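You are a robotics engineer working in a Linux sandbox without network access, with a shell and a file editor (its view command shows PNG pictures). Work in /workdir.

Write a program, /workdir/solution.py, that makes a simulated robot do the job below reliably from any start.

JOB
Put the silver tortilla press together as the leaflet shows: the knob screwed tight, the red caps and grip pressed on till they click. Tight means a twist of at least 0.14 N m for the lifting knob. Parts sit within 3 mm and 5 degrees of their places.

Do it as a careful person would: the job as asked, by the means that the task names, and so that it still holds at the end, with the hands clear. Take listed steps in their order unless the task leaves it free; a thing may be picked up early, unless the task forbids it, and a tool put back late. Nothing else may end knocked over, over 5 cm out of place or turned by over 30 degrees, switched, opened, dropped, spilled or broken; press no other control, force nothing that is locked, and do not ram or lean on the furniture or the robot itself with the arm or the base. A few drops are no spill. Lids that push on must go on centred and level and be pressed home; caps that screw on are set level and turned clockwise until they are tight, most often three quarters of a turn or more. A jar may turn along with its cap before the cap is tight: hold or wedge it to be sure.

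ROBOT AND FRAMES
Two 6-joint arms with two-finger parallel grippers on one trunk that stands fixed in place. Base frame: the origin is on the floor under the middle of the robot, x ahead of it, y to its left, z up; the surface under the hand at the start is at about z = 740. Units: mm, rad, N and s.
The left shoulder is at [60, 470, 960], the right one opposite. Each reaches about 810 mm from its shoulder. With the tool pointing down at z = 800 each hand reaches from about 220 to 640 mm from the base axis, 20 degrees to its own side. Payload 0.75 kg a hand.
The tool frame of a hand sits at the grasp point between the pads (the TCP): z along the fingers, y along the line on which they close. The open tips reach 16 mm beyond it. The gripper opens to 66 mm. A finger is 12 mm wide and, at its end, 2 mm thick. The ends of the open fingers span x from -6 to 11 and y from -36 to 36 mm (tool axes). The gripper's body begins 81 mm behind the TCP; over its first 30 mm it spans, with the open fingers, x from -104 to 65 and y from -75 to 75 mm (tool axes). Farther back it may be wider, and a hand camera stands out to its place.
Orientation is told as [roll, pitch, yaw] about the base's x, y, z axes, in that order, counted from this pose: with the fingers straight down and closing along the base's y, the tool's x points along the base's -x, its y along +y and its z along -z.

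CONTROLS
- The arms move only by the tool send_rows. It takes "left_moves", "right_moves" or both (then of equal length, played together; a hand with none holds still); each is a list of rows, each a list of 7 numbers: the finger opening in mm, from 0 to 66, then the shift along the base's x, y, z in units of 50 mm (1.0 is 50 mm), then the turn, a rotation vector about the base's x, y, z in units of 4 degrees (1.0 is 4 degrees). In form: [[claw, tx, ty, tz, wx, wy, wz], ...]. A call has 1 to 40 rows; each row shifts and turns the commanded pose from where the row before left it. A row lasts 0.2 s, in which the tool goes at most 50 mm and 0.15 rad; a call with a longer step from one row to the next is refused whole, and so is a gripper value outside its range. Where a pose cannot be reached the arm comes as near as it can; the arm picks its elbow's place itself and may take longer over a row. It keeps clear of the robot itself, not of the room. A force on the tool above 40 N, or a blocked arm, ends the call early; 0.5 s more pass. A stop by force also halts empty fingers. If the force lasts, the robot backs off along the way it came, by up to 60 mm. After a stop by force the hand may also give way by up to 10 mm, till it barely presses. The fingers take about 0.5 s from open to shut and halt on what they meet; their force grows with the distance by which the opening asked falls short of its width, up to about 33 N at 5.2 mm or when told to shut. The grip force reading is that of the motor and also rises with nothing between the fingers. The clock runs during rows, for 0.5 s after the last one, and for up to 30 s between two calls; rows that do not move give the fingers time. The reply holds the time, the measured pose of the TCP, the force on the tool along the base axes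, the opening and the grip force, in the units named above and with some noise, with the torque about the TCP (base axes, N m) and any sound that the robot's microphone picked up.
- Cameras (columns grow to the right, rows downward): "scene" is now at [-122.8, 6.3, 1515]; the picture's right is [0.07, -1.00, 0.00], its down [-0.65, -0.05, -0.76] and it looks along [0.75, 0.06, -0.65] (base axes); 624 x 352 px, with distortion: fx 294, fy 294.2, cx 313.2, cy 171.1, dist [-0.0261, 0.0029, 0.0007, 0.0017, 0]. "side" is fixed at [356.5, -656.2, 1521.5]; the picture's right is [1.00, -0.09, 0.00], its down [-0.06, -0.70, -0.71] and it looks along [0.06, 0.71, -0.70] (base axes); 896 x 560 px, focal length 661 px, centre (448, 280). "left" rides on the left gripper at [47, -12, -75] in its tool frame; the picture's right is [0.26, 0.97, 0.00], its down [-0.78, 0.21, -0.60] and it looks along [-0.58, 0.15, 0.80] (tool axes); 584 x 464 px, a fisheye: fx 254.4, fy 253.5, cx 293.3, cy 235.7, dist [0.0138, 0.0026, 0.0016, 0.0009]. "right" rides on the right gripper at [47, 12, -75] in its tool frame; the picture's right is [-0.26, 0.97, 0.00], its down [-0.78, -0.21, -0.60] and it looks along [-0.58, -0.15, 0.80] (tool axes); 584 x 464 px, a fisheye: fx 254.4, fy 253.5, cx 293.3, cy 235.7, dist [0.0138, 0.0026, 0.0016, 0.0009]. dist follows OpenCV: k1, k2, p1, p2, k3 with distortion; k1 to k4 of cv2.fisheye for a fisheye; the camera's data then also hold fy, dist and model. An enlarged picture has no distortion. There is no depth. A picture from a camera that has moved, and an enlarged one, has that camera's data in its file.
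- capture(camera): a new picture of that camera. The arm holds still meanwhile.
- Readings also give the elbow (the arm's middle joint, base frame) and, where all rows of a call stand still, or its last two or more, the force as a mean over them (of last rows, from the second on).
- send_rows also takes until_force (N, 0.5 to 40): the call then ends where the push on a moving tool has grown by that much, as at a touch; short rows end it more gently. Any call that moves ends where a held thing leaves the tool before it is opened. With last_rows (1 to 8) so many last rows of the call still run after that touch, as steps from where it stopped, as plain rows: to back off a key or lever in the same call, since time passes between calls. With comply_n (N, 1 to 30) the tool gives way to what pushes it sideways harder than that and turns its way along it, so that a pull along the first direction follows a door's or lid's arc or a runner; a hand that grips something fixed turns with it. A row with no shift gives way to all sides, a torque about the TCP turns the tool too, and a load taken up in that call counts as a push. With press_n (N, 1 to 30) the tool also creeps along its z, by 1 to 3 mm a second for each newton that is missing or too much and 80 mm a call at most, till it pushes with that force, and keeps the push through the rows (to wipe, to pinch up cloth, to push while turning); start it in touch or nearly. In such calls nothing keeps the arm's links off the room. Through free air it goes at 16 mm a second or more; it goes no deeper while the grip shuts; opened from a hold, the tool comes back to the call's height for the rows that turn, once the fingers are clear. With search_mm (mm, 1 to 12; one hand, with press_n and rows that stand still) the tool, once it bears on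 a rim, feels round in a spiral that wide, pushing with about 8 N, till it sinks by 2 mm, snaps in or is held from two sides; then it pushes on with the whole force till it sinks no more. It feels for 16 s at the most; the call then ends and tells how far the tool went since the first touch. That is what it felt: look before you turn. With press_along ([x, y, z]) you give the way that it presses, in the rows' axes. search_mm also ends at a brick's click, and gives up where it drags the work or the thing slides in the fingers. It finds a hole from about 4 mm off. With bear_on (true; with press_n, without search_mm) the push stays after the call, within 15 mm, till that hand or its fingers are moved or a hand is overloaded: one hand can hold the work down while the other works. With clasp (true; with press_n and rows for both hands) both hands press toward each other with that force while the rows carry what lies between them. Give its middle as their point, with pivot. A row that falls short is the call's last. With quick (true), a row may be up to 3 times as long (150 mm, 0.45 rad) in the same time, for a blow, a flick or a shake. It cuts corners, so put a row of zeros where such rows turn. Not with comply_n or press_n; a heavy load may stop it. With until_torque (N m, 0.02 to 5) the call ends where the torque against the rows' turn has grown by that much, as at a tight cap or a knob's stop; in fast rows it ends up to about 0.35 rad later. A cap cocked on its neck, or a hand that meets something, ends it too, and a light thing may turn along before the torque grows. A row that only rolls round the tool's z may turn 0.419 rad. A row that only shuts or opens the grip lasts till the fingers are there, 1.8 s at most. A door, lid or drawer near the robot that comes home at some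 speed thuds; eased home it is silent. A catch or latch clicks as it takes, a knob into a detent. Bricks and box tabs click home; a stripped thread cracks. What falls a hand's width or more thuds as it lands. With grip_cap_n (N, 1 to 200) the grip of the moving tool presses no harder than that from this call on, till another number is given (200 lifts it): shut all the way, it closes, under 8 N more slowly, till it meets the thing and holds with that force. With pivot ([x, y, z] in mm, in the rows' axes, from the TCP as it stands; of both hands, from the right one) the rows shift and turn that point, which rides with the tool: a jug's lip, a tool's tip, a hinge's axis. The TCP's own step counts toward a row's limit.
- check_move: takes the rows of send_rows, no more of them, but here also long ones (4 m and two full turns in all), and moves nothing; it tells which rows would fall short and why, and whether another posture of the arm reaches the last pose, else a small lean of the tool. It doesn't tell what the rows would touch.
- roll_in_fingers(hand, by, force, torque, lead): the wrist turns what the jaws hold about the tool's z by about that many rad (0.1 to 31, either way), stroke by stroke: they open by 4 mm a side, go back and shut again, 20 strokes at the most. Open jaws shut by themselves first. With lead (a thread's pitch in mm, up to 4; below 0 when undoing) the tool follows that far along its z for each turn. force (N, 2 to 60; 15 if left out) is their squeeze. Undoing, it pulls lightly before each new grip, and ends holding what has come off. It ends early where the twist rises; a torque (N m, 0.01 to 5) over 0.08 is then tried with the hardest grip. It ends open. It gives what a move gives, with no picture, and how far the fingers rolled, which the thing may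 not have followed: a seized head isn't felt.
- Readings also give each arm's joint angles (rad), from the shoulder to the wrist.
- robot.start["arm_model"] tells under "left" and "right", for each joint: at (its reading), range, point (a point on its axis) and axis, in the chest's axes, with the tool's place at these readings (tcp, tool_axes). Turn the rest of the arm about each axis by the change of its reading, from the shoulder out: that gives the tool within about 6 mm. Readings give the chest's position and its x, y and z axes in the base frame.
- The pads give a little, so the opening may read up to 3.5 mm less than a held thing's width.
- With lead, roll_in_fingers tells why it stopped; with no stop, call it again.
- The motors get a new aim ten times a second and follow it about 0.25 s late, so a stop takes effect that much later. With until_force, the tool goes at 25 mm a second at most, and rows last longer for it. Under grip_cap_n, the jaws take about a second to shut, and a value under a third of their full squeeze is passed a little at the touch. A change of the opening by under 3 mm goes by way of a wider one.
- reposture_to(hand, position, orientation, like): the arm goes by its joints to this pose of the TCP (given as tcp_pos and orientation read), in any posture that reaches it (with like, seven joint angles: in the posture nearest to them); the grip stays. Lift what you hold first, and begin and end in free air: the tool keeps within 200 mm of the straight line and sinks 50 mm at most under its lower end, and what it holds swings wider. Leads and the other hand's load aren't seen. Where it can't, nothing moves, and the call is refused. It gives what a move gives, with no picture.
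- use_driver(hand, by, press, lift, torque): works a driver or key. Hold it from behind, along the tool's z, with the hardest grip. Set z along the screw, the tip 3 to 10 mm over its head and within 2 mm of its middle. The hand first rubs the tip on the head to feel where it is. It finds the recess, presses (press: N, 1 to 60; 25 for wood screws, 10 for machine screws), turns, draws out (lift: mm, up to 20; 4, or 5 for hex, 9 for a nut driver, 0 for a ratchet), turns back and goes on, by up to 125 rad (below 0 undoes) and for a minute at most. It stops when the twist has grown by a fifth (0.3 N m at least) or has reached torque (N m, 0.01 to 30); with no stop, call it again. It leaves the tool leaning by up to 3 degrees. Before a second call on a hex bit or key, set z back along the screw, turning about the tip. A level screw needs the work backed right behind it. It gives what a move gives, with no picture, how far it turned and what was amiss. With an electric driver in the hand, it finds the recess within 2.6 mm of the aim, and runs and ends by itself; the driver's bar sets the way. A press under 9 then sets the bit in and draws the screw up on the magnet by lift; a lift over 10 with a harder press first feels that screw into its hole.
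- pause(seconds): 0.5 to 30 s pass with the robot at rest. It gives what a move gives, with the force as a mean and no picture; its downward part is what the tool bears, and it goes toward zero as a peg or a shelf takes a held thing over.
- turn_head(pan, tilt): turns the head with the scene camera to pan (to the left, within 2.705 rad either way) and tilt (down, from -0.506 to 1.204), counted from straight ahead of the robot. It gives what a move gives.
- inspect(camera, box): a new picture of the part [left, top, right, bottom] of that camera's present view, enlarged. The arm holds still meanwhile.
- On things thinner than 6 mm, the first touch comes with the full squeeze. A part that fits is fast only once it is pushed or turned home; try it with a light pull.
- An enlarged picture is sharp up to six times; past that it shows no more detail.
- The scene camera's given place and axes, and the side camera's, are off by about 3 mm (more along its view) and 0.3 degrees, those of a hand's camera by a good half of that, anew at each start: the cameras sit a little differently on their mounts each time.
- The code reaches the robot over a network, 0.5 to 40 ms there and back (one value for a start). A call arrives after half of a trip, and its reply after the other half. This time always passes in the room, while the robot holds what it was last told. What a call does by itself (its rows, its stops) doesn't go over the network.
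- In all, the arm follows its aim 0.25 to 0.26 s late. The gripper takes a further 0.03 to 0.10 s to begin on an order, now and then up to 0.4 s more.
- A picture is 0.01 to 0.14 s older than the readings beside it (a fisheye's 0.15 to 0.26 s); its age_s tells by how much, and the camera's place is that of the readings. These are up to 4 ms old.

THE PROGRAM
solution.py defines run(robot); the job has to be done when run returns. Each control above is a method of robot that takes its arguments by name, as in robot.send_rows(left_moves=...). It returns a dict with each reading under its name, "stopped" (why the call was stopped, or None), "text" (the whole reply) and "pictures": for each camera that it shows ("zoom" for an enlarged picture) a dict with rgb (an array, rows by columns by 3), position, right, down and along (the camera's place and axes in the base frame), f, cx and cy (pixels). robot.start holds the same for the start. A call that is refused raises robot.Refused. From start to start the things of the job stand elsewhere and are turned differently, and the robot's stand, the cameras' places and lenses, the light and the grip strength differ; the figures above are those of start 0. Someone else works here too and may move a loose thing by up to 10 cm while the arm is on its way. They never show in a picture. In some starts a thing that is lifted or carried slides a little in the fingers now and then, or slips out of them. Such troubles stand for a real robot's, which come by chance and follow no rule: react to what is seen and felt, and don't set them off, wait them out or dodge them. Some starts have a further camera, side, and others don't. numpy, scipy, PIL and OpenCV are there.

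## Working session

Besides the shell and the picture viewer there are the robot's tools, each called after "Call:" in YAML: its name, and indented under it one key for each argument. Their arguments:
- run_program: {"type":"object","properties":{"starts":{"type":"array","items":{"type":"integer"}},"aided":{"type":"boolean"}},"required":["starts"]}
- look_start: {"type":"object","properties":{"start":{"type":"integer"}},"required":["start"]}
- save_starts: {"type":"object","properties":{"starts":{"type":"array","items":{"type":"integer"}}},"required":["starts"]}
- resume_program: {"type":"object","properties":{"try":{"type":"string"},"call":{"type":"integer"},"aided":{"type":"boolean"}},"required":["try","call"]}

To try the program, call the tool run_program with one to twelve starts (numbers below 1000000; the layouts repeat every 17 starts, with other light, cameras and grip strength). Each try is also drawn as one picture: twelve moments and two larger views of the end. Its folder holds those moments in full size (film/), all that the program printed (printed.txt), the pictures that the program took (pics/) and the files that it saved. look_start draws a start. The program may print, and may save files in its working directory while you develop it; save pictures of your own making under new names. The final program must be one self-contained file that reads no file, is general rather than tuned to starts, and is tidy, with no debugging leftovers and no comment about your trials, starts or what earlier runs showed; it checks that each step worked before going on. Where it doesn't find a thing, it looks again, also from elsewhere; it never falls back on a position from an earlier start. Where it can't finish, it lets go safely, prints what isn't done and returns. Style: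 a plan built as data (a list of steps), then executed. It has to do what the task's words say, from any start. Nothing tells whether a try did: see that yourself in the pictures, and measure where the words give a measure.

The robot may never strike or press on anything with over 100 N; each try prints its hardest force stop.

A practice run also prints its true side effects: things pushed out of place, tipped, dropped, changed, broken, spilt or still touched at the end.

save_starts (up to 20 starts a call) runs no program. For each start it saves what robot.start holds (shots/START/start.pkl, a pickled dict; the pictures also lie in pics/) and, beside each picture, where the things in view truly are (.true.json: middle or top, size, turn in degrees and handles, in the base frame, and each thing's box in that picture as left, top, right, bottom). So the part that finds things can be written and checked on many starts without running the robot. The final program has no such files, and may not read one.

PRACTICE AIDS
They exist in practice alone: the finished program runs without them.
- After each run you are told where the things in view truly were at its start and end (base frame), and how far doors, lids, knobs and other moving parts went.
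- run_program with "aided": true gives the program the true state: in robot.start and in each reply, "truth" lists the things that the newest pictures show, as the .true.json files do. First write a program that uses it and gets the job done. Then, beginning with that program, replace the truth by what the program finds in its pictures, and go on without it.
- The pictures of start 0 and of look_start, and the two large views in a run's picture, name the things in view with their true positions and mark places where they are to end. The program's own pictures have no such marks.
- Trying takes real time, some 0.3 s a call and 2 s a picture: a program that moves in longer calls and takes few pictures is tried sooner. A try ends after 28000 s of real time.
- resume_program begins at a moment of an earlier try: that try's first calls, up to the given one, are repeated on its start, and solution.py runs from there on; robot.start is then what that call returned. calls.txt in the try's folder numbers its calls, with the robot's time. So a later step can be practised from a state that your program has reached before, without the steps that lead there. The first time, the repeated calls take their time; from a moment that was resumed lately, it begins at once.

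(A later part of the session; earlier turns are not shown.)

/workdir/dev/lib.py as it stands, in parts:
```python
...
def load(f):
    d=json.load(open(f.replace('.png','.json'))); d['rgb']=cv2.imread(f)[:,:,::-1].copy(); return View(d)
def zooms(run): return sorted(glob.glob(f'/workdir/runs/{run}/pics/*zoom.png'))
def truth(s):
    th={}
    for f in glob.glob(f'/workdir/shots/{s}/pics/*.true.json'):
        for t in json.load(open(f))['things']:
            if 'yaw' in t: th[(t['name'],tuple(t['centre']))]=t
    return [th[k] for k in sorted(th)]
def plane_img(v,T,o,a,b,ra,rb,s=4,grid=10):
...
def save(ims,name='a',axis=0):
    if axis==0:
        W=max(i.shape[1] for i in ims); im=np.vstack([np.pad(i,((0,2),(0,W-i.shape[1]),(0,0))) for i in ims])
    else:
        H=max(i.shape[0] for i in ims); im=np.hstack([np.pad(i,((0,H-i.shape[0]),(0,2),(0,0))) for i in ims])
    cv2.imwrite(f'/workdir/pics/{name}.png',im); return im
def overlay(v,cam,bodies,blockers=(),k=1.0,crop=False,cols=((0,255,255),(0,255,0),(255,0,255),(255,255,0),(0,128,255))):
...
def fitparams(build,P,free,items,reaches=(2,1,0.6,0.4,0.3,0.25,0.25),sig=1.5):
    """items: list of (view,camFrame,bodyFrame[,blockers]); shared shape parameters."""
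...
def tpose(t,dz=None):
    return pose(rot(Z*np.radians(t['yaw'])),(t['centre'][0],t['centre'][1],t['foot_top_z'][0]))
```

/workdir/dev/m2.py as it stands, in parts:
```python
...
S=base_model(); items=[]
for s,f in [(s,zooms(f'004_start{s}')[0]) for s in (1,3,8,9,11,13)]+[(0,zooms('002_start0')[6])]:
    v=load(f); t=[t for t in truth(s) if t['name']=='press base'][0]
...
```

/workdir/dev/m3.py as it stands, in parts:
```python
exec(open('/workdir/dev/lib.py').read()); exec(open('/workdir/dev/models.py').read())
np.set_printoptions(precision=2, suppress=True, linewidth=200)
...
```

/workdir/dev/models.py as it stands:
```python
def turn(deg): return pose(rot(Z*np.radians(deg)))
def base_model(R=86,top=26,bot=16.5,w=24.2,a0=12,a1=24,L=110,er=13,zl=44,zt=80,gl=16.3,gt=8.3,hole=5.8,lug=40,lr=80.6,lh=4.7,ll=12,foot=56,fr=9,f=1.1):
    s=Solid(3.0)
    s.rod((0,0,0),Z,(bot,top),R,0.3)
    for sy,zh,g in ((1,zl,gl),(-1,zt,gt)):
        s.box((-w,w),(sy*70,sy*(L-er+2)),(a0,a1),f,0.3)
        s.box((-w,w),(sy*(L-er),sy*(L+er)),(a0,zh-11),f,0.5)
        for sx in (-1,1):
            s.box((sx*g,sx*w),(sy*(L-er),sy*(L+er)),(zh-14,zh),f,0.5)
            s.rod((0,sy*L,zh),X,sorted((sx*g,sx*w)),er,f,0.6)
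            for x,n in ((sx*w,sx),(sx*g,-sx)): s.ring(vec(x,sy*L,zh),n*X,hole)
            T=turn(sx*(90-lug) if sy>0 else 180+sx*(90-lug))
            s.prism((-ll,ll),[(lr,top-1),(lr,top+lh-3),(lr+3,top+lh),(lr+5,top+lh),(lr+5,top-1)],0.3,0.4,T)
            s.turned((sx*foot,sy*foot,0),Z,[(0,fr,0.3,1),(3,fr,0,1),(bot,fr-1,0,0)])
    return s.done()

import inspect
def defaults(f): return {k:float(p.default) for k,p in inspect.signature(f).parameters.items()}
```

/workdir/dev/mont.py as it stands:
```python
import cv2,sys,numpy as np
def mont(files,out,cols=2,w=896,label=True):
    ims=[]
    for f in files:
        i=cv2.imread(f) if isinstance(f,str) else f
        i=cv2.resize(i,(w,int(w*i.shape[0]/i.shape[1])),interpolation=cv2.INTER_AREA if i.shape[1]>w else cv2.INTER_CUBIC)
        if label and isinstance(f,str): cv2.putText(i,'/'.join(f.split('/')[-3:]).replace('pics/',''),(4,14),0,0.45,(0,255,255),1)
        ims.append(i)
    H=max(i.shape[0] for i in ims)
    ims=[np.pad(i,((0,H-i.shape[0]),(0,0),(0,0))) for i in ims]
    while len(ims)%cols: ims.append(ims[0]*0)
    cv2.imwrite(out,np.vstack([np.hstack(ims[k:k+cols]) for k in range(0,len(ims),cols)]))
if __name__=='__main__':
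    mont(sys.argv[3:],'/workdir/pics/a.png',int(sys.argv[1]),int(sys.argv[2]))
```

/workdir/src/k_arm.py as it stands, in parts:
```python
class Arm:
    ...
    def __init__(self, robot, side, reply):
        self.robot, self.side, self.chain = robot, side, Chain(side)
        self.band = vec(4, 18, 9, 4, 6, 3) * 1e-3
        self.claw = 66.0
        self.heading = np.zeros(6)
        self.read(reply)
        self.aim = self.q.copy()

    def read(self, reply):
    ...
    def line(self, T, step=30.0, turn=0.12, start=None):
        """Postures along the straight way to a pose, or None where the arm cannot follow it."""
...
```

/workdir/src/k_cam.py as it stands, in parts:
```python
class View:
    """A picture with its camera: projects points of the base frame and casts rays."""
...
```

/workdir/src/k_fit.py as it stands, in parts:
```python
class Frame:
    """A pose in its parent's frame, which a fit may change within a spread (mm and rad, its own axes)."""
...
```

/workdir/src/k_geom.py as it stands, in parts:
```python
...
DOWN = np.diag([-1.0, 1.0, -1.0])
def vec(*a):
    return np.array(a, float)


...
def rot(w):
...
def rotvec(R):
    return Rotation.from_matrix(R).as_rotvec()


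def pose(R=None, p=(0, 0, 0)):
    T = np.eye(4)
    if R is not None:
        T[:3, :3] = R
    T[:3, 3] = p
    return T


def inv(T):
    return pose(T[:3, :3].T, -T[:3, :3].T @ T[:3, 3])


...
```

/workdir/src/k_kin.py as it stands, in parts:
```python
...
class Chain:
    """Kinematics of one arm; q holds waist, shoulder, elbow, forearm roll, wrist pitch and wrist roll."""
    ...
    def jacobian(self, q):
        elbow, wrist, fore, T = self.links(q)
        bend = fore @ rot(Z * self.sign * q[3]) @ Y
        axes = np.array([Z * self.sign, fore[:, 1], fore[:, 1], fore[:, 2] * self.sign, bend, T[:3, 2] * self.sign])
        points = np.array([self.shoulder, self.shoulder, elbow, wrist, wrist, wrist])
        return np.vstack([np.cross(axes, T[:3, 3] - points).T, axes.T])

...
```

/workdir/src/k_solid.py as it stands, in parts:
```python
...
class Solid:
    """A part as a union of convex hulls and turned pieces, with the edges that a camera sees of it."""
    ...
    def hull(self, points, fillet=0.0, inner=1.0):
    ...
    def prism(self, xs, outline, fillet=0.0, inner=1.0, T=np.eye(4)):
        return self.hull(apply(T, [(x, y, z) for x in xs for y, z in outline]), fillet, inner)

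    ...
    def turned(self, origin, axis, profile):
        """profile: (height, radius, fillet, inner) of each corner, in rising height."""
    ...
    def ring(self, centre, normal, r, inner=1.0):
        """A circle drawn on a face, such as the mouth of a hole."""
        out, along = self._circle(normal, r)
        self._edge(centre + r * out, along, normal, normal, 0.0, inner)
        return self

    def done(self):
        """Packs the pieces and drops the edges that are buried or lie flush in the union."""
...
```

Call:
run_program:
  starts: [1,9]
  aided: true

```text
start 1: the program ran to its end; ended at 118 s after 117 calls; force stops 0; side effects: none; picture: runs/008_start1/film.png
truly, at the start (base frame, mm): press base middle [572.0, 160.0, 798.0], turned -90.0 degrees; lower press plate middle [640.0, 357.0, 766.0], turned -176.0 degrees; upper press plate middle [588.0, -55.0, 772.0], turned -90.0 degrees; press lever middle [497.0, 426.0, 770.0], turned -180.0 degrees; pivot pin middle [447.0, -190.0, 792.0], turned -90.0 degrees; pivot pin middle [507.0, -190.0, 792.0], turned -90.0 degrees; pin cap middle [385.0, -120.0, 749.0], turned 111.0 degrees; pin cap middle [541.0, -270.0, 749.0], turned -171.0 degrees; lever grip middle [370.0, 168.0, 779.0], turned 34.0 degrees; lifting knob middle [385.0, 42.0, 753.0], turned 104.0 degrees; red salsa jar middle [452.0, -335.0, 776.0], turned -100.0 degrees; blue parts board middle [572.0, 160.0, 768.0], turned -90.0 degrees; green salsa jar middle [472.0, -425.0, 776.0], turned -98.0 degrees
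truly, at the end (base frame, mm): press base middle [572.0, 160.0, 798.0], turned -90.0 degrees; lower press plate middle [640.0, 357.0, 766.0], turned -176.0 degrees; upper press plate middle [588.0, -55.0, 772.0], turned -90.0 degrees; press lever middle [497.0, 426.0, 770.0], turned -180.0 degrees; pivot pin middle [447.0, -190.0, 792.0], turned -90.0 degrees; pivot pin middle [507.0, -190.0, 792.0], turned -90.0 degrees; pin cap middle [385.0, -120.0, 749.0], turned 111.0 degrees; pin cap middle [541.0, -270.0, 749.0], turned -171.0 degrees; lever grip middle [370.0, 168.0, 779.0], turned 34.0 degrees; lifting knob middle [385.0, 42.0, 753.0], turned 104.0 degrees; blue parts board middle [572.0, 160.0, 768.0], turned -90.0 degrees; red salsa jar middle [452.0, -335.0, 776.0], turned -100.0 degrees; green salsa jar middle [472.0, -425.0, 776.0], turned -98.0 degrees; press leaflet middle [877.0, 156.0, 873.0], turned -90.0 degrees; masa flour box middle [492.0, -530.0, 777.0], turned -7.0 degrees; brown carton left top flap middle [382.0, -615.0, 748.0], turned to 0.0 degrees (shut 90.0, open 0.0)
truly, parts that move: brown carton left top flap turns from 90 (shut) to 0 (open) degrees: 0 at the start, 0 to 0 on the way, 0 at the end

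start 9: the program ran to its end; ended at 117 s after 117 calls; force stops 0; side effects: none; picture: runs/008_start9/film.png
truly, at the start (base frame, mm): press base middle [572.0, 210.0, 798.0], turned -90.0 degrees; lower press plate middle [647.0, 507.0, 766.0], turned 92.0 degrees; upper press plate middle [588.0, -5.0, 772.0], turned -90.0 degrees; press lever middle [497.0, 476.0, 770.0], turned -180.0 degrees; pivot pin middle [447.0, -140.0, 792.0], turned -90.0 degrees; pivot pin middle [507.0, -140.0, 792.0], turned -90.0 degrees; pin cap middle [394.0, -181.0, 749.0], turned 134.0 degrees; pin cap middle [375.0, -33.0, 749.0], turned 74.0 degrees; lever grip middle [366.0, 131.0, 779.0], turned -29.0 degrees; lifting knob middle [339.0, -127.0, 753.0], turned -104.0 degrees; red salsa jar middle [452.0, -285.0, 776.0], turned -100.0 degrees; blue parts board middle [572.0, 210.0, 768.0], turned -90.0 degrees; green salsa jar middle [472.0, -375.0, 776.0], turned -98.0 degrees; masa flour box middle [492.0, -480.0, 777.0], turned -7.0 degrees
truly, at the end (base frame, mm): press base middle [572.0, 210.0, 798.0], turned -90.0 degrees; lower press plate middle [647.0, 507.0, 766.0], turned 92.0 degrees; upper press plate middle [588.0, -5.0, 772.0], turned -90.0 degrees; press lever middle [497.0, 476.0, 770.0], turned -180.0 degrees; pivot pin middle [447.0, -140.0, 792.0], turned -90.0 degrees; pivot pin middle [507.0, -140.0, 792.0], turned -90.0 degrees; pin cap middle [394.0, -181.0, 749.0], turned 134.0 degrees; pin cap middle [375.0, -33.0, 749.0], turned 74.0 degrees; lever grip middle [366.0, 131.0, 779.0], turned -29.0 degrees; lifting knob middle [339.0, -127.0, 753.0], turned -104.0 degrees; blue parts board middle [572.0, 210.0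, 768.0], turned -90.0 degrees; red salsa jar middle [452.0, -285.0, 776.0], turned -100.0 degrees; green salsa jar middle [472.0, -375.0, 776.0], turned -98.0 degrees; press leaflet middle [867.0, 255.0, 873.0], turned -89.0 degrees; masa flour box middle [492.0, -480.0, 777.0], turned -7.0 degrees; brown carton left top flap middle [382.0, -565.0, 748.0], turned to 0.0 degrees (shut 90.0, open 0.0)
truly, parts that move: brown carton left top flap turns from 90 (shut) to 0 (open) degrees: 0 at the start, 0 to 0 on the way, 0 at the end
```

```bash
cd /workdir; python3 - <<'EOF'
import pickle,numpy as np
np.set_printoptions(precision=1, suppress=True, linewidth=200)
import cv2
im=np.full((6*170,6*260,3),255,np.uint8); col=0
for run in ('008_start1','008_start9'):
  for side,seq in pickle.load(open(f'runs/{run}/id.pkl','rb')):
    c=np.array([s[0] for s in seq])*1e3; q=np.array([s[1] for s in seq])*1e3
    same=np.r_[False,(np.abs(np.diff(c,axis=0)).sum(1)==0)]
    print(run,side,q[0]/1e3,'settle',q[1]-q[0],q[2]-q[1],'creep',np.abs(np.diff(q,axis=0)[same[1:]][2:]).mean(0))
    out=[]
    for j in range(6):
        dq=np.diff(q[:,j])[2:]; e=(c-q)[3:,j]
        up,dn=e[dq>2.5],e[dq<-2.5]; out.append(f'{(up.mean()-dn.mean())/2:.1f}~{np.r_[up-up.mean(),dn-dn.mean()].std():.1f}')
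        m=(up.mean()+dn.mean())/2; k=3 if j==1 else 5
        cv2.line(im,(col*260,j*170+85),(col*260+250,j*170+85),(200,200,200)); cv2.line(im,(col*260+130,j*170),(col*260+130,j*170+165),(200,200,200))
        for a,b in zip(dq,e): cv2.circle(im,(int(col*260+130+a*k),int(j*170+85-(b-m)*k)),2,(0,0,200),-1)
    print('   band',out); col+=1
cv2.imwrite('pics/a.png',im)
EOF
```

```text
008_start1 left [ 0.6  0.2  1.8  0.   1.1 -0. ] settle [-2. -2.  4.  0. -3. -2.] [ 0. -2.  1.  0.  0.  0.] creep [0.  0.5 1.2 0.  0.8 0. ]
   band ['3.2~1.6', '19.0~2.5', '6.6~3.8', '2.4~2.1', '2.2~2.9', '1.8~3.7']
008_start1 left [ 0.4  0.4  1.6  0.1  0.7 -0.2] settle [ 0.  0. -3.  0. -2.  0.] [0. 0. 0. 0. 0. 0.] creep [0.2 1.  1.  0.  0.5 0. ]
   band ['2.6~1.9', '20.5~3.8', '6.3~3.8', '1.9~4.0', '1.5~3.5', '-4.2~2.7']
008_start1 right [ 0.7  0.1  1.9  0.1  0.8 -0.2] settle [ 0. -2.  2.  0. -4. -4.] [0. 0. 1. 0. 0. 0.] creep [0.  0.  0.8 0.  0.5 0. ]
   band ['2.9~1.9', '18.8~3.1', '4.5~2.8', '-1.0~2.1', '2.4~3.1', '-0.1~4.3']
008_start9 left [ 0.6  0.2  1.8  0.   1.1 -0. ] settle [-2.  0.  0.  4.  0. -5.] [0. 0. 2. 0. 0. 0.] creep [0.  0.  0.2 0.5 0.5 0. ]
   band ['2.2~3.0', '18.8~2.6', '4.8~2.9', '1.4~2.5', '1.4~2.5', '0.5~2.6']
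008_start9 left [ 0.4  0.4  1.5  0.1  0.7 -0.2] settle [-2.  2. -2.  2.  0.  0.] [ 0.  0. -1.  0. -2.  0.] creep [0.  0.2 0.  0.5 1.  0. ]
   band ['1.1~2.3', '20.3~2.5', '4.8~4.9', '-0.0~3.6', '1.0~3.2', '-1.9~5.3']
008_start9 right [ 0.7  0.1  1.9  0.1  0.8 -0.2] settle [ 0.  0.  2.  0.  0. -2.] [ 0.  0.  0.  0. -2.  0.] creep [0.  1.  1.5 1.  1.  0. ]
   band ['2.7~2.4', '16.5~2.0', '5.4~2.1', '-0.4~2.2', '4.0~4.3', '1.3~3.0']
```

View /workdir/pics/a.png

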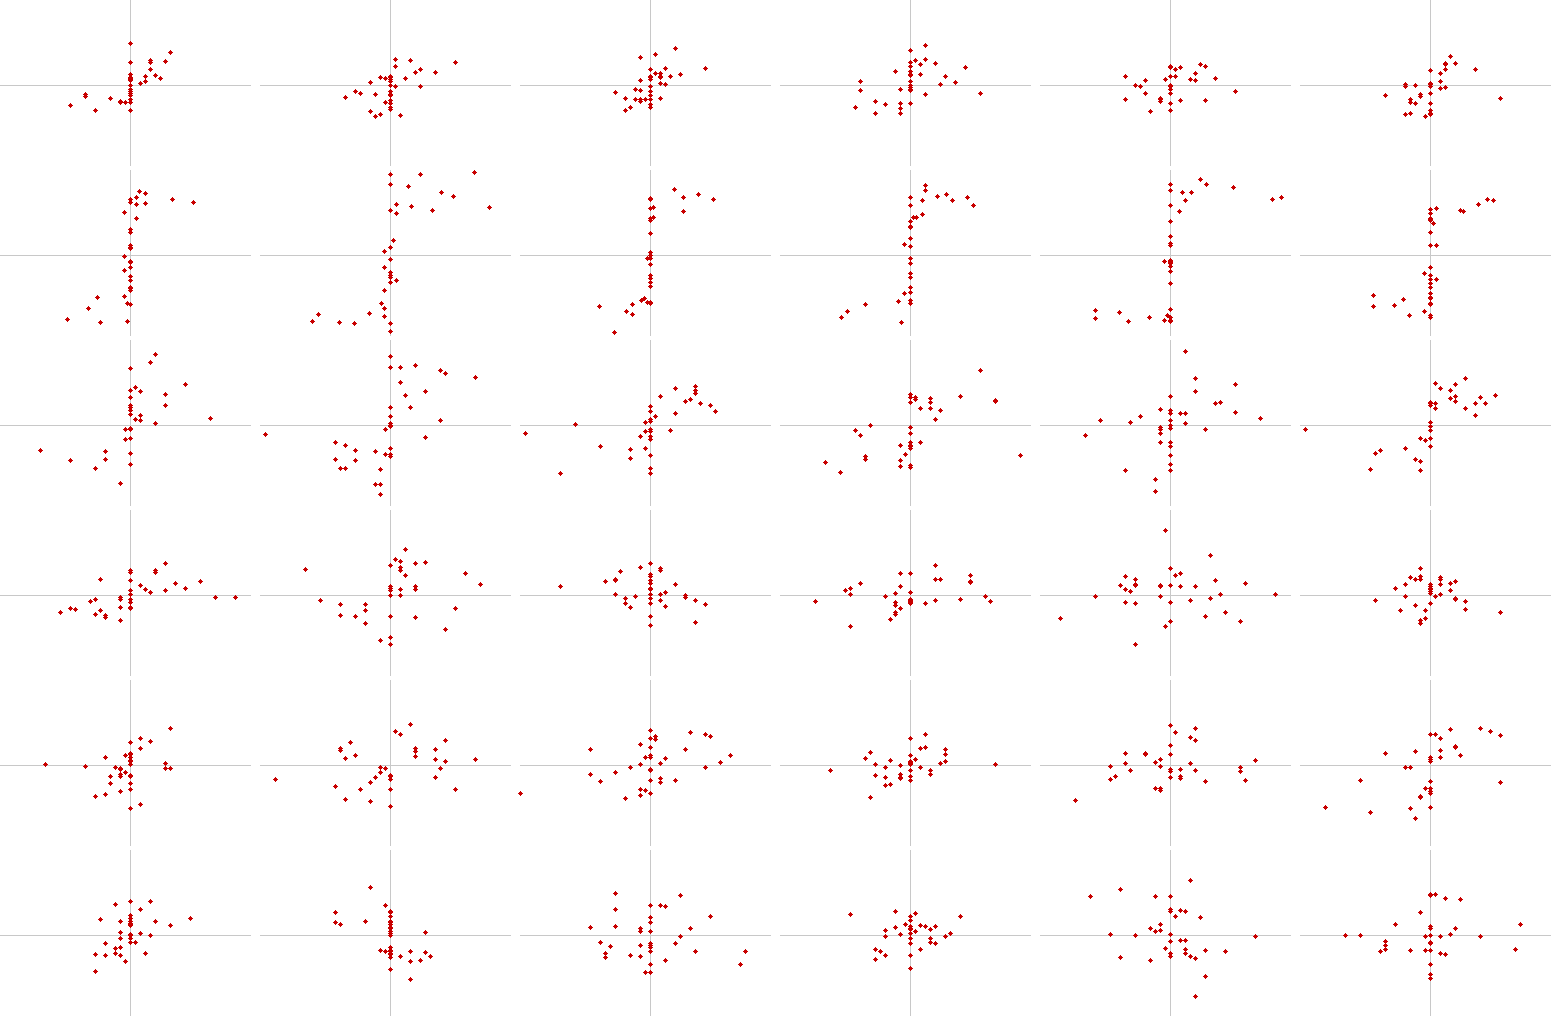

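```bash
cd /workdir; MODS='k_geom k_cam k_kin' python3 - <<'EOF'
exec(open('/workdir/dev/lib.py').read())
np.set_printoptions(precision=1, suppress=True, linewidth=200)
side,seq=pickle.load(open(f'runs/008_start1/id.pkl','rb'))[1]
c=np.array([s[0] for s in seq])*1e3; q=np.array([s[1] for s in seq])*1e3
for k in range(3,26): print((c[k]-c[k-1]).round().astype(int),(q[k]-q[k-1]).round().astype(int),((c-q)[k]-(c-q).mean(0)).round().astype(int), (Chain(side).jacobian(q[k]/1e3).T@np.r_[np.array(seq[k][2])/1000,seq[k][3]]).round(1))
EOF
```

```text
[  7  -1  -3  13 -10  -4] [ 3  2 -9  3 -1  0] [ 2 16 -7  9 -1 -4] [ 0.1  0.5  2.  -0.1  1.2 -0.1]
[ -4  12  -6  -8 -10   5] [  0  14 -11   0  -6   4] [-3 14 -2  1 -5 -3] [0.1 0.1 1.8 0.  1.3 0. ]
[  4 -12   4 -12   1   8] [ 0  0  0 -5 -8  0] [ 2  2  2 -6  4  5] [-0.1  0.3  0.8 -0.   0.3  0. ]
[-1 47 -7  6  3  1] [-1 33  0  5  1 -4] [ 2 15 -5 -4  6 10] [ 0.5  0.1  1.6  0.   1.  -0. ]
[ -1 -23  -6  25   3 -15] [ 0  2 -7 18  9 -2] [ 1 -9 -4  2  1 -3] [-0.1  0.6  0.5 -0.1  0.3 -0. ]
[-5  8 -1  5 11  0] [ 0 -2  0  3  4  0] [-4  1 -4  4  8 -2] [ 0.1  0.2  0.8 -0.1  0.4 -0.1]
[ -3 -28  -2 -19  10  11] [ -6  -7  -3 -14  17   7] [ -1 -20  -4  -1   1   1] [-0.2  1.6  1.  -0.1  0.1  0. ]
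[ -7 -24 -13 -10 -27  -8] [ -7 -24 -11  -7 -23 -10] [ -1 -21  -5  -4  -3   3] [0.2 1.5 0.8 0.1 0.2 0.1]
[0 0 0 0 0 0] [ 0 -2 -1  0  0  0] [ -1 -19  -4  -4  -3   3] [0.1 1.8 1.2 0.  0.4 0. ]
[10 -2 17 -4 19  2] [ 6 -3 10 -5 11  0] [  4 -17   3  -3   5   4] [-0.2  0.5 -1.6  0.  -1.2  0. ]
[-2 57  1 -9  2  0] [  0  21   0 -10   9   7] [ 1 19  3 -2 -3 -3] [0.1 0.  1.1 0.  0.7 0. ]
[  7 -27  12  10  -6   1] [5 0 0 1 0 2] [ 3 -8 15  7 -9 -4] [-0.  -0.1 -1.2 -0.  -0.7 -0. ]
[-6 45 -6 -3 -8 -2] [ -4  17   4  11  -9 -11] [ 1 20  5 -7 -7  5] [-0.  -0.8 -0.1  0.   0.3  0. ]
[ 0  2 -4  0 -8 -5] [  0   7   0  -5 -11   0] [ 1 15  1 -2 -5  0] [ 0.2 -0.2  0.5  0.1  0.5  0. ]
[17  7 -4 -9 -3  1] [ 13   0   0  -2 -10   0] [ 5 23 -3 -9  2  2] [-0.6 -0.1  0.5 -0.1  0.4  0. ]
[ -4 -30  -8  15   9  -1] [ 1  0 -9  5  9  0] [ 0 -8 -2  1  3  1] [-0.2  1.2  1.5 -0.1  0.6 -0. ]
[ -4 -18 -23   1  -5  -5] [  0   0 -25   2   0  -1] [ -4 -26   0   0  -2  -3] [0.3 1.3 0.8 0.1 0.2 0. ]
[0 0 0 0 0 0] [-1  0 -1  0  0  0] [ -3 -26   1   0  -2  -3] [0.1 1.3 0.7 0.1 0.1 0. ]
[ -6  11   1 -12  10   7] [ -4  -2   0 -17   5   8] [ -5 -13   1   5   2  -4] [0.1 1.2 0.9 0.  0.2 0. ]
[-6  5  9  5 -8  6] [-9  0  3 13 -7  0] [-2 -8  7 -3  2  2] [-0.  -0.4 -1.2 -0.  -0.6 -0. ]
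[  8   5  15 -29   6  -1] [  6   0  11 -31   2   0] [ 0 -2 12  0  6  1] [ 0.2 -1.  -1.8  0.1 -0.9 -0. ]
[ -2 -21   7  12   1  -3] [0 0 5 5 5 0] [ -1 -24  13   7   1  -2] [ 0.2  0.5 -1.1  0.  -1.  -0. ]
[  7 -25  15   7  -4  -1] [  1 -26  17   7   0   0] [  4 -23  11   7  -3  -3] [-0.2 -0.2 -1.8 -0.  -1.1 -0. ]
```

```bash
cd /workdir; sed -i 's/vec(4, 18, 9, 4, 6, 3)/vec(2.5, 18.5, 5.5, 1.5, 2, 1)/' src/k_arm.py; ls runs/007_start1/pics/*zoom.png | xargs -n1 basename | tr '\n' ' '; python3 dev/mont.py 4 450 $(ls runs/007_start1/pics/*zoom.png | tail -n +3)
```

```text
010_zoom.png 015_zoom.png 039_zoom.png 053_zoom.png 059_zoom.png 066_zoom.png 074_zoom.png 083_zoom.png 095_zoom.png 101_zoom.png 
```

View /workdir/pics/a.png

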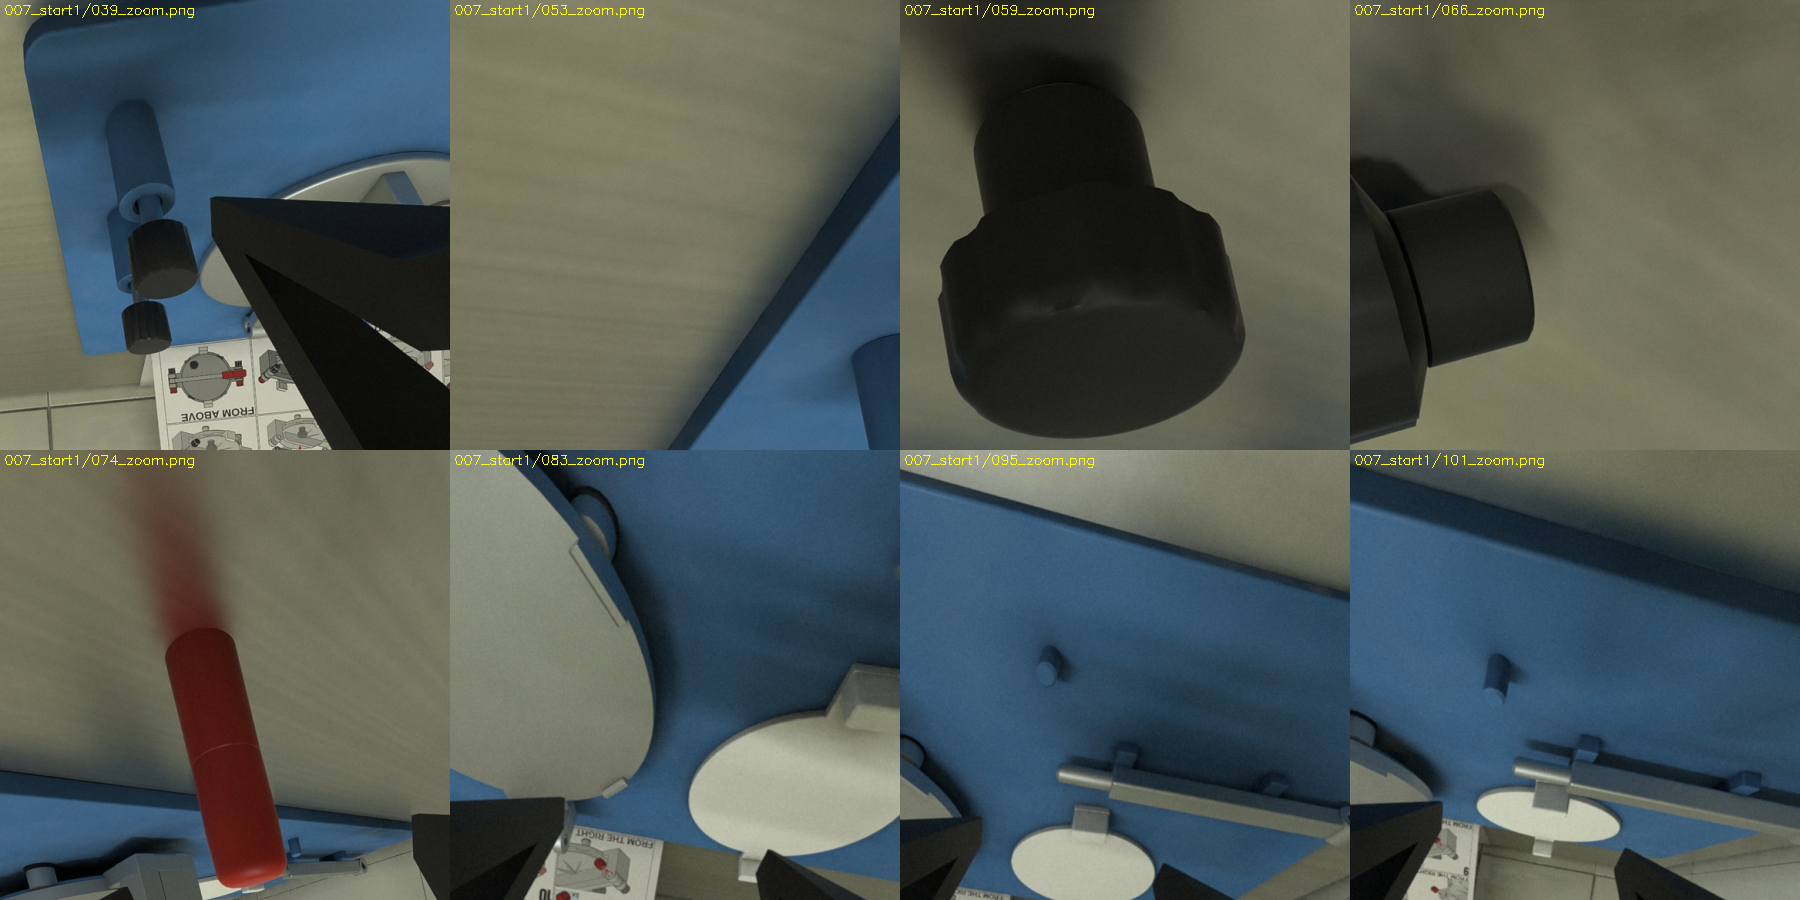

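```bash
cd /workdir; cat > dev/m4.py <<'EOF'
exec(open('/workdir/dev/lib.py').read())
def tr(s,n,i=0): return [t for t in truth(s) if t['name']==n][i]
v=load(zooms('004_start1')[2]); T=tpose(tr(1,'upper press plate'))@pose(None,(0,-20.5,0))
a=plane_img(v,T,(7,0,0),Y,Z,(-90,130),(-5,60),3.5); b=plane_img(v,T,(0,0,12),Y,-X,(-90,130),(-90,90),3.5)
v=load(zooms('004_start1')[1]); T=tpose(tr(1,'lower press plate'))
c=plane_img(v,T,(0,0,5),-X,-Y,(-115,115),(-90,90),3.5); d=plane_img(v,T,(0,14,0),-X,Z,(-115,115),(-5,50),3.5)
v=load(sorted(glob.glob('/workdir/runs/004_start4/pics/*zoom.png'))[3])
e=cv2.resize(load(zooms('004_start11')[3]).rgb[:,:,::-1],None,fx=.85,fy=.85); f=cv2.resize(load(zooms('004_start13')[3]).rgb[:,:,::-1],None,fx=.85,fy=.85)
save([save([a,b,e]),save([d,c,f])],axis=1)
EOF
python3 dev/m4.py
```

```text
(no output)
```

View /workdir/pics/a.png

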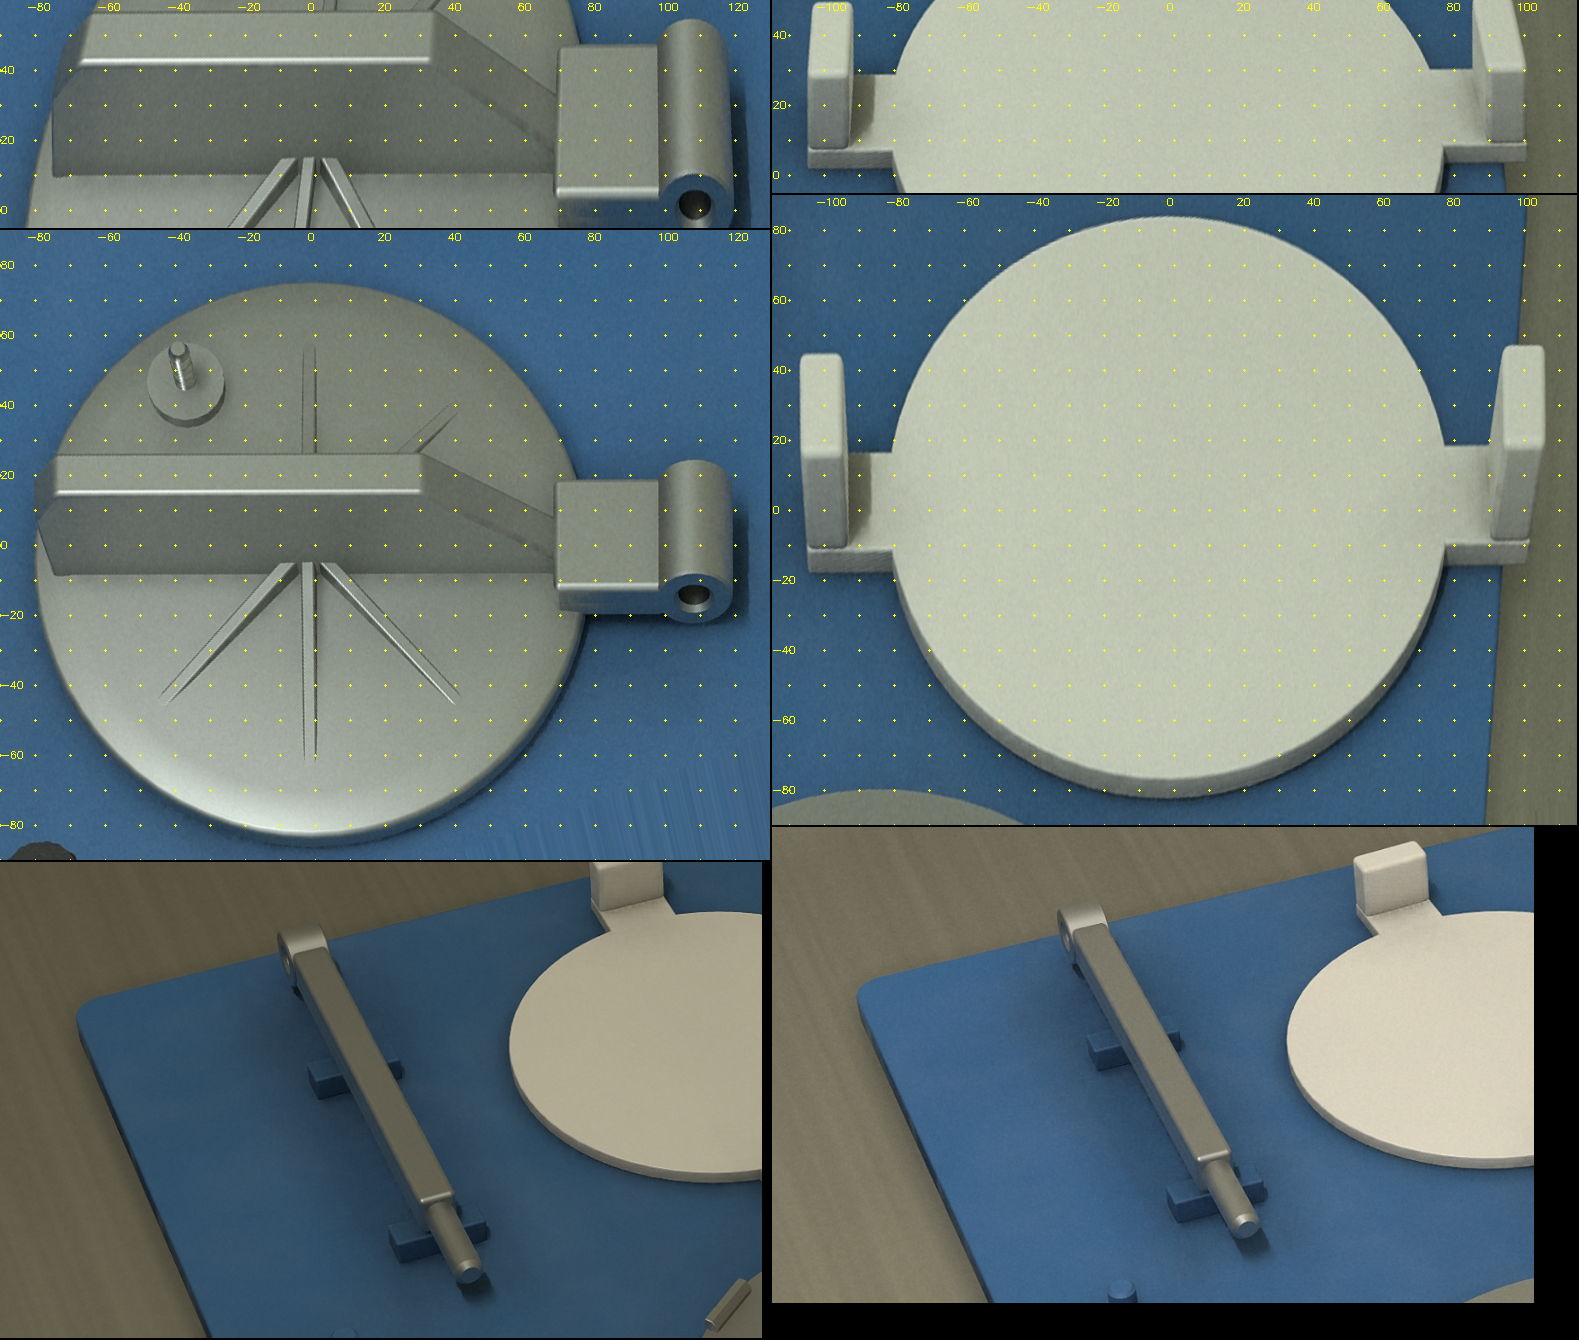

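```bash
cd /workdir; cat >> dev/models.py <<'EOF'
def upper_model(R=80,h=8,f=2,rw=6,y0=-72,z0=30,y1=-64,top=40,y2=34,y3=74,bw=15.5,b0=71,bz0=6,bz1=18,L=110,kz=12,kr=11,kw=15.5,hole=5.8,sx=-50,sy=-35,sr=11,sh=12,st=25,tr=3,rf=1):
    s=Solid(3.0)
    s.turned((0,0,0),Z,[(0,R,0.8,0.5),(h,R,f,0.4)])
    s.prism((-rw,rw),[(y0,h-1),(y0,z0),(y1,top),(y2,top),(y3,14),(y3,h-1)],rf,0.6)
    s.box((-bw,bw),(b0,L-5),(bz0,bz1),1.2,0.5)
    s.rod((0,L,kz),X,(-kw,kw),kr,0.5,0.7)
    for k in (-1,1): s.ring(vec(k*kw,L,kz),k*X,hole)
    s.rod((sx,sy,0),Z,(h-1,sh),sr,0.2,1).turned((sx,sy,0),Z,[(sh-1,tr,0,0),(st-1,tr,0,0.5),(st,tr-1,0,0.5)])
    return s.done()
def lower_model(R=80,h=6,t0=91,t1=103,w=14,top=28,f=1.5):
    s=Solid(3.0)
    s.rod((0,0,0),Z,(0,h),R,0.4,0.6)
    for k in (-1,1):
        s.box((k*70,k*t1),(-w,w),(0,h),0.5,0.4).box((k*t0,k*t1),(-w,w),(h-1,top),f,0.4)
    return s.done()
def lever_model(er=11,ew=8,bw=7,bh=8,end=165,tr=5,L=200,hole=5.8,f=1.2):
    s=Solid(2.5)
    s.rod((0,0,0),X,(-ew,ew),er,0.5,0.7).box((-bw,bw),(7,end),(-bh,bh),f,0.5)
    s.turned((0,0,0),Y,[(end-1,tr,0,0),(L-1.5,tr,0,0.5),(L,tr-1.5,0,0.5)])
    for k in (-1,1): s.ring(vec(k*ew,0,0),k*X,hole)
    return s.done()
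def cap_model(R=11,h=18,f=2,f0=0.8):
    return Solid(1.6,'red').turned((0,0,0),Z,[(0,R,f0,0),(h,R,f,0)]).done()
def grip_model(R0=12,R1=12.5,h=78,f=5,f0=0.8):
    return Solid(2.0,'red').turned((0,0,0),Z,[(0,R0,f0,0),(h,R1,f,0)]).done()
def knob_model(r=9,n=13,R=14.7,h=27,f=2,f1=1):
    return Solid(1.6,'dark').rod((0,0,0),Z,(0,n+1),r,0.5,0).turned((0,0,0),Z,[(n,R,f1,0),(h,R,f,0)]).done()
def head_model(R=10.8,h=22,f=0.6):
    return Solid(1.6,'dark').rod((0,0,0),Z,(80-h,80),R,f,0).done()
EOF
cat > dev/m5.py <<'EOF'
exec(open('/workdir/dev/lib.py').read()); exec(open('/workdir/dev/models.py').read())
np.set_printoptions(precision=2, suppress=True, linewidth=200)
import ast
shots={}
for s in (1,3,4,8,9,11,13):
    lines=[l for l in open(f'/workdir/runs/004_start{s}/printed.txt') if 'times' in l]
    for l,f in zip(lines,zooms(f'004_start{s}')):
        n=l[:l.index(' [')]; c=ast.literal_eval(l[l.index('['):l.index(']')+1])
        shots.setdefault(n,[]).append((s,load(f),[t for t in truth(s) if t['name']==n and t['centre']==c][0]))
ims=[]
for n,build,off,fixed in (('upper press plate',upper_model,pose(None,(0,-20.5,0)),('R','top')),('lower press plate',lower_model,np.eye(4),('R',)),
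     ('press lever',lever_model,None,()),('pin cap',cap_model,np.eye(4),()),('lever grip',grip_model,np.eye(4),()),('lifting knob',knob_model,np.eye(4),()),('pivot pin',head_model,np.eye(4),())):
    S=build(); items=[]
    for s,v,t in shots[n]:
        if off is None: T=pose(rot(Z*np.radians(t['yaw'])),t['centre'])@pose(None,(0,-94.5,0))
        else: T=tpose(t)@off
        if off is not None and t['tilt'] and n!='pivot pin': continue
        b=Frame(T,solid=S); c=Frame(v.T,(4,4,4,0.005,0.005,0.005)); b2=Frame(np.eye(4),(0.5,0.5,0.1,0.002,0.002,0.01),parent=b,solid=S)
        fit([(v,c)],[b2],reach=5); items.append((v,c,b2))
    print(n,[round(i[2].score,2) for i in items]); P=defaults(build)
    P=fitparams(build,P,[k for k in P if k not in fixed],items,sig=2)
    for v,c,b in items: fit([(v,c)],[b],reach=0.5)
    print('  ',[round(i[2].score,2) for i in items])
    ims.append(overlay(*items[0][:2],[items[0][2]],k=1.0 if len(ims)<3 else 1.8,crop=True))
save([save(ims[:2],axis=1),save(ims[2:],axis=1)])
EOF
python3 dev/m5.py 2>&1 | sed 's/np.float64//g'
```

```text
upper press plate [(0.49), (0.47), (0.46), (0.59), (0.51), (0.54), (0.48)]
h=6.59(0.12)  f=2.34(0.27)  rw=5.63(0.15)  y0=-74.15(0.15)  z0=30.08(0.40)  y1=-65.49(0.25)  y2=34.93(0.21)  y3=71.67(0.67)  bw=16.12(0.07)  b0=70.97(0.12)  bz0=4.69(0.25)  bz1=15.24(0.19)  L=110.42(0.11)  kz=11.67(0.19)  kr=10.91(0.06)  kw=15.99(0.06)  hole=5.83(0.09)  sx=-47.09(0.09)  sy=-35.12(0.08)  sr=11.02(0.06)  sh=11.16(0.21)  st=23.08(0.23)  tr=2.95(0.06)  rf=0.98(0.53)
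   [(0.69), (0.63), (0.66), (0.73), (0.68), (0.7), (0.68)]
lower press plate [(0.78), (0.74), (0.76), (0.76), (0.76), (0.78), (0.76)]
h=5.03(0.07)  t0=91.05(0.22)  t1=103.15(0.10)  w=14.06(0.06)  top=27.29(0.20)  f=2.44(0.42)
   [(0.91), (0.93), (0.91), (0.9), (0.9), (0.94), (0.94)]
press lever [(0.64), (0.43), (0.59), (0.6), (0.59), (0.52), (0.56)]
er=10.75(0.12)  ew=7.85(0.05)  bw=6.72(0.13)  bh=6.71(0.13)  end=164.50(0.41)  tr=5.55(0.04)  L=199.67(0.41)  hole=10.35(0.15)  f=-0.56(0.55)
   [(0.78), (0.58), (0.72), (0.82), (0.8), (0.68), (0.76)]
pin cap [(0.77), (0.81), (0.81), (0.76), (0.83), (0.62), (0.79), (0.71), (0.74), (0.88), (0.86), (0.85)]
R=10.82(0.04)  h=17.76(0.91)  f=1.75(1.01)  f0=0.42(1.09)
   [(0.81), (0.83), (0.89), (0.81), (0.9), (0.65), (0.83), (0.74), (0.78), (0.91), (0.89), (0.87)]
lever grip [(0.76), (0.61), (0.6), (0.76), (0.78), (0.8)]
R0=11.73(0.06)  R1=12.24(0.06)  h=78.04(1.23)  f=6.05(1.49)  f0=0.20(1.21)
   [(0.83), (0.87), (0.74), (0.82), (0.84), (0.86)]
lifting knob [(0.6), (0.55), (0.65), (0.53), (0.56)]
r=8.68(0.40)  n=8.92(1.09)  R=14.78(0.06)  h=27.09(1.03)  f=2.73(1.31)  f1=-1.33(1.50)
   [(0.63), (0.64), (0.62), (0.47), (0.64)]
pivot pin [(0.64), (0.65), (0.61), (0.61), (0.75), (0.72), (0.64), (0.61), (0.64), (0.62), (0.68), (0.64), (0.67), (0.65)]
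R=10.93(0.03)  h=20.20(0.91)  f=1.82(0.65)
   [(0.79), (0.77), (0.9), (0.88), (0.74), (0.72), (0.91), (0.88), (0.88), (0.83), (0.72), (0.75), (0.8), (0.81)]
```

View /workdir/pics/a.png

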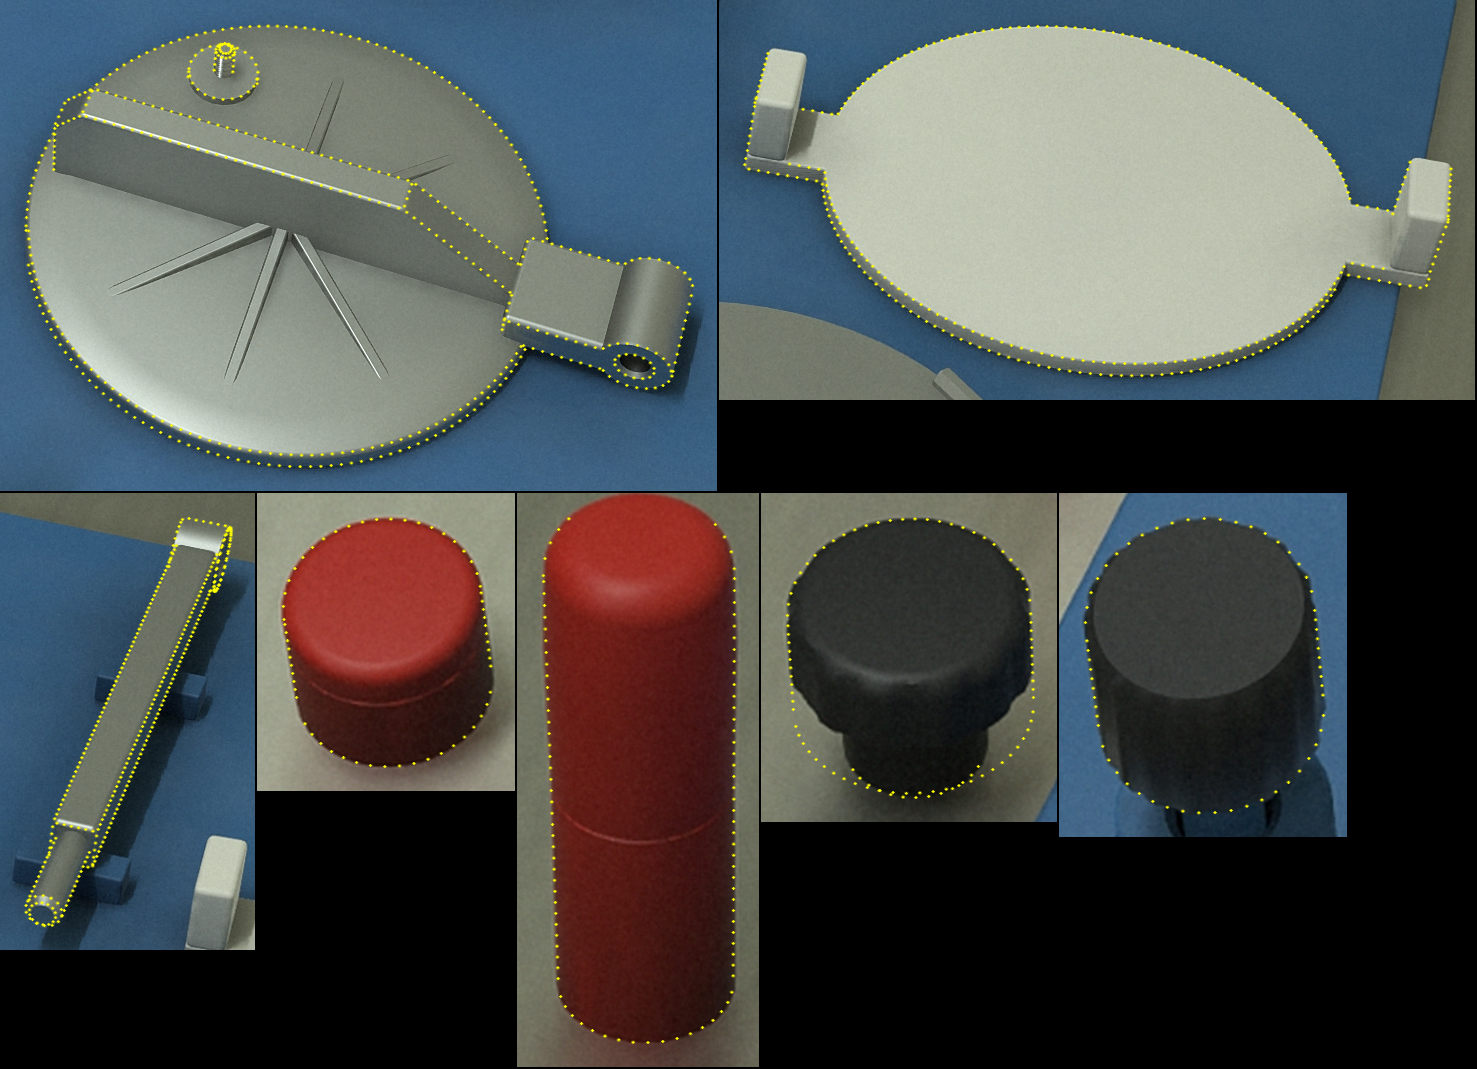

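```bash
cd /workdir; cat >> dev/models.py <<'EOF'
def finger_model(k=1,g=33,x0=-4.0,x1=6.0,tz=16,tt=2,a=-29,az=-50,b=21,bz=-37,toe=0.085,ta=19,tb=18):
    s=Solid(2.0,'dark')
    pts=[]
    for x,z,t in ((x0,tz,tt),(x1,tz,tt),(a,az,ta),(b,bz,tb)):
        y=g+(tz-z)*toe; pts+=[(x,k*y,z),(x,k*(y+t),z)]
    return s.hull(pts,0.2,0).done()
EOF
cat > dev/m6.py <<'EOF'
exec(open('/workdir/dev/lib.py').read()); exec(open('/workdir/dev/models.py').read())
np.set_printoptions(precision=2, suppress=True, linewidth=200)
MOUNT={'left':vec(47,-12,-75),'right':vec(47,12,-75)}
def tcp(r, h): return pose(Rotation.from_euler('xyz', r[h + '_orientation']).as_matrix() @ DOWN, r[h + '_tcp_pos'])
Ms={'left':[],'right':[]}
for s in range(17):
    d=pickle.load(open(f'/workdir/shots/{s}/start.pkl','rb'))
    for h in Ms:
        v=View(d['pictures'][h]); M=inv(tcp(d,h))@v.T; Ms[h].append(np.r_[M[:3,3],np.degrees(rotvec(M[:3,:3])),v.f[0]])
for h in Ms: print(h,np.mean(Ms[h],0),np.std(Ms[h],0))
log=[l for l in pickle.load(open('/workdir/runs/007_start1/log.pkl','rb')) if l[0]=='open']
fs=sorted(glob.glob('/workdir/runs/007_start1/pics/*right.png'))[1:6]; ims=[]
for l,f in zip(log,fs):
    v=load(f); c=Frame(inv(l[1])@v.T); print(l[2])
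    bs=[Frame(pose(None,(0,k*(l[2]/2-33),0)),solid=finger_model(k)) for k in (-1,1)]
    v.rgb=np.clip(255*(v.rgb/255.)**0.6,0,255).astype(np.uint8)
    ims.append(overlay(v,c,bs,k=1.3))
save([ims[0],ims[2]],axis=1)
EOF
python3 dev/m6.py
```

```text
left [ 47.21 -12.51 -74.91 -31.14 -24.03  72.42 254.4 ] [0.51 0.42 0.16 0.08 0.04 0.06 0.  ]
right [ 47.14  12.44 -75.85 -25.69 -33.39 100.79 254.4 ] [0.43 0.31 0.17 0.09 0.05 0.07 0.  ]
65.9
40.0
22.1
9.9
0.0
```

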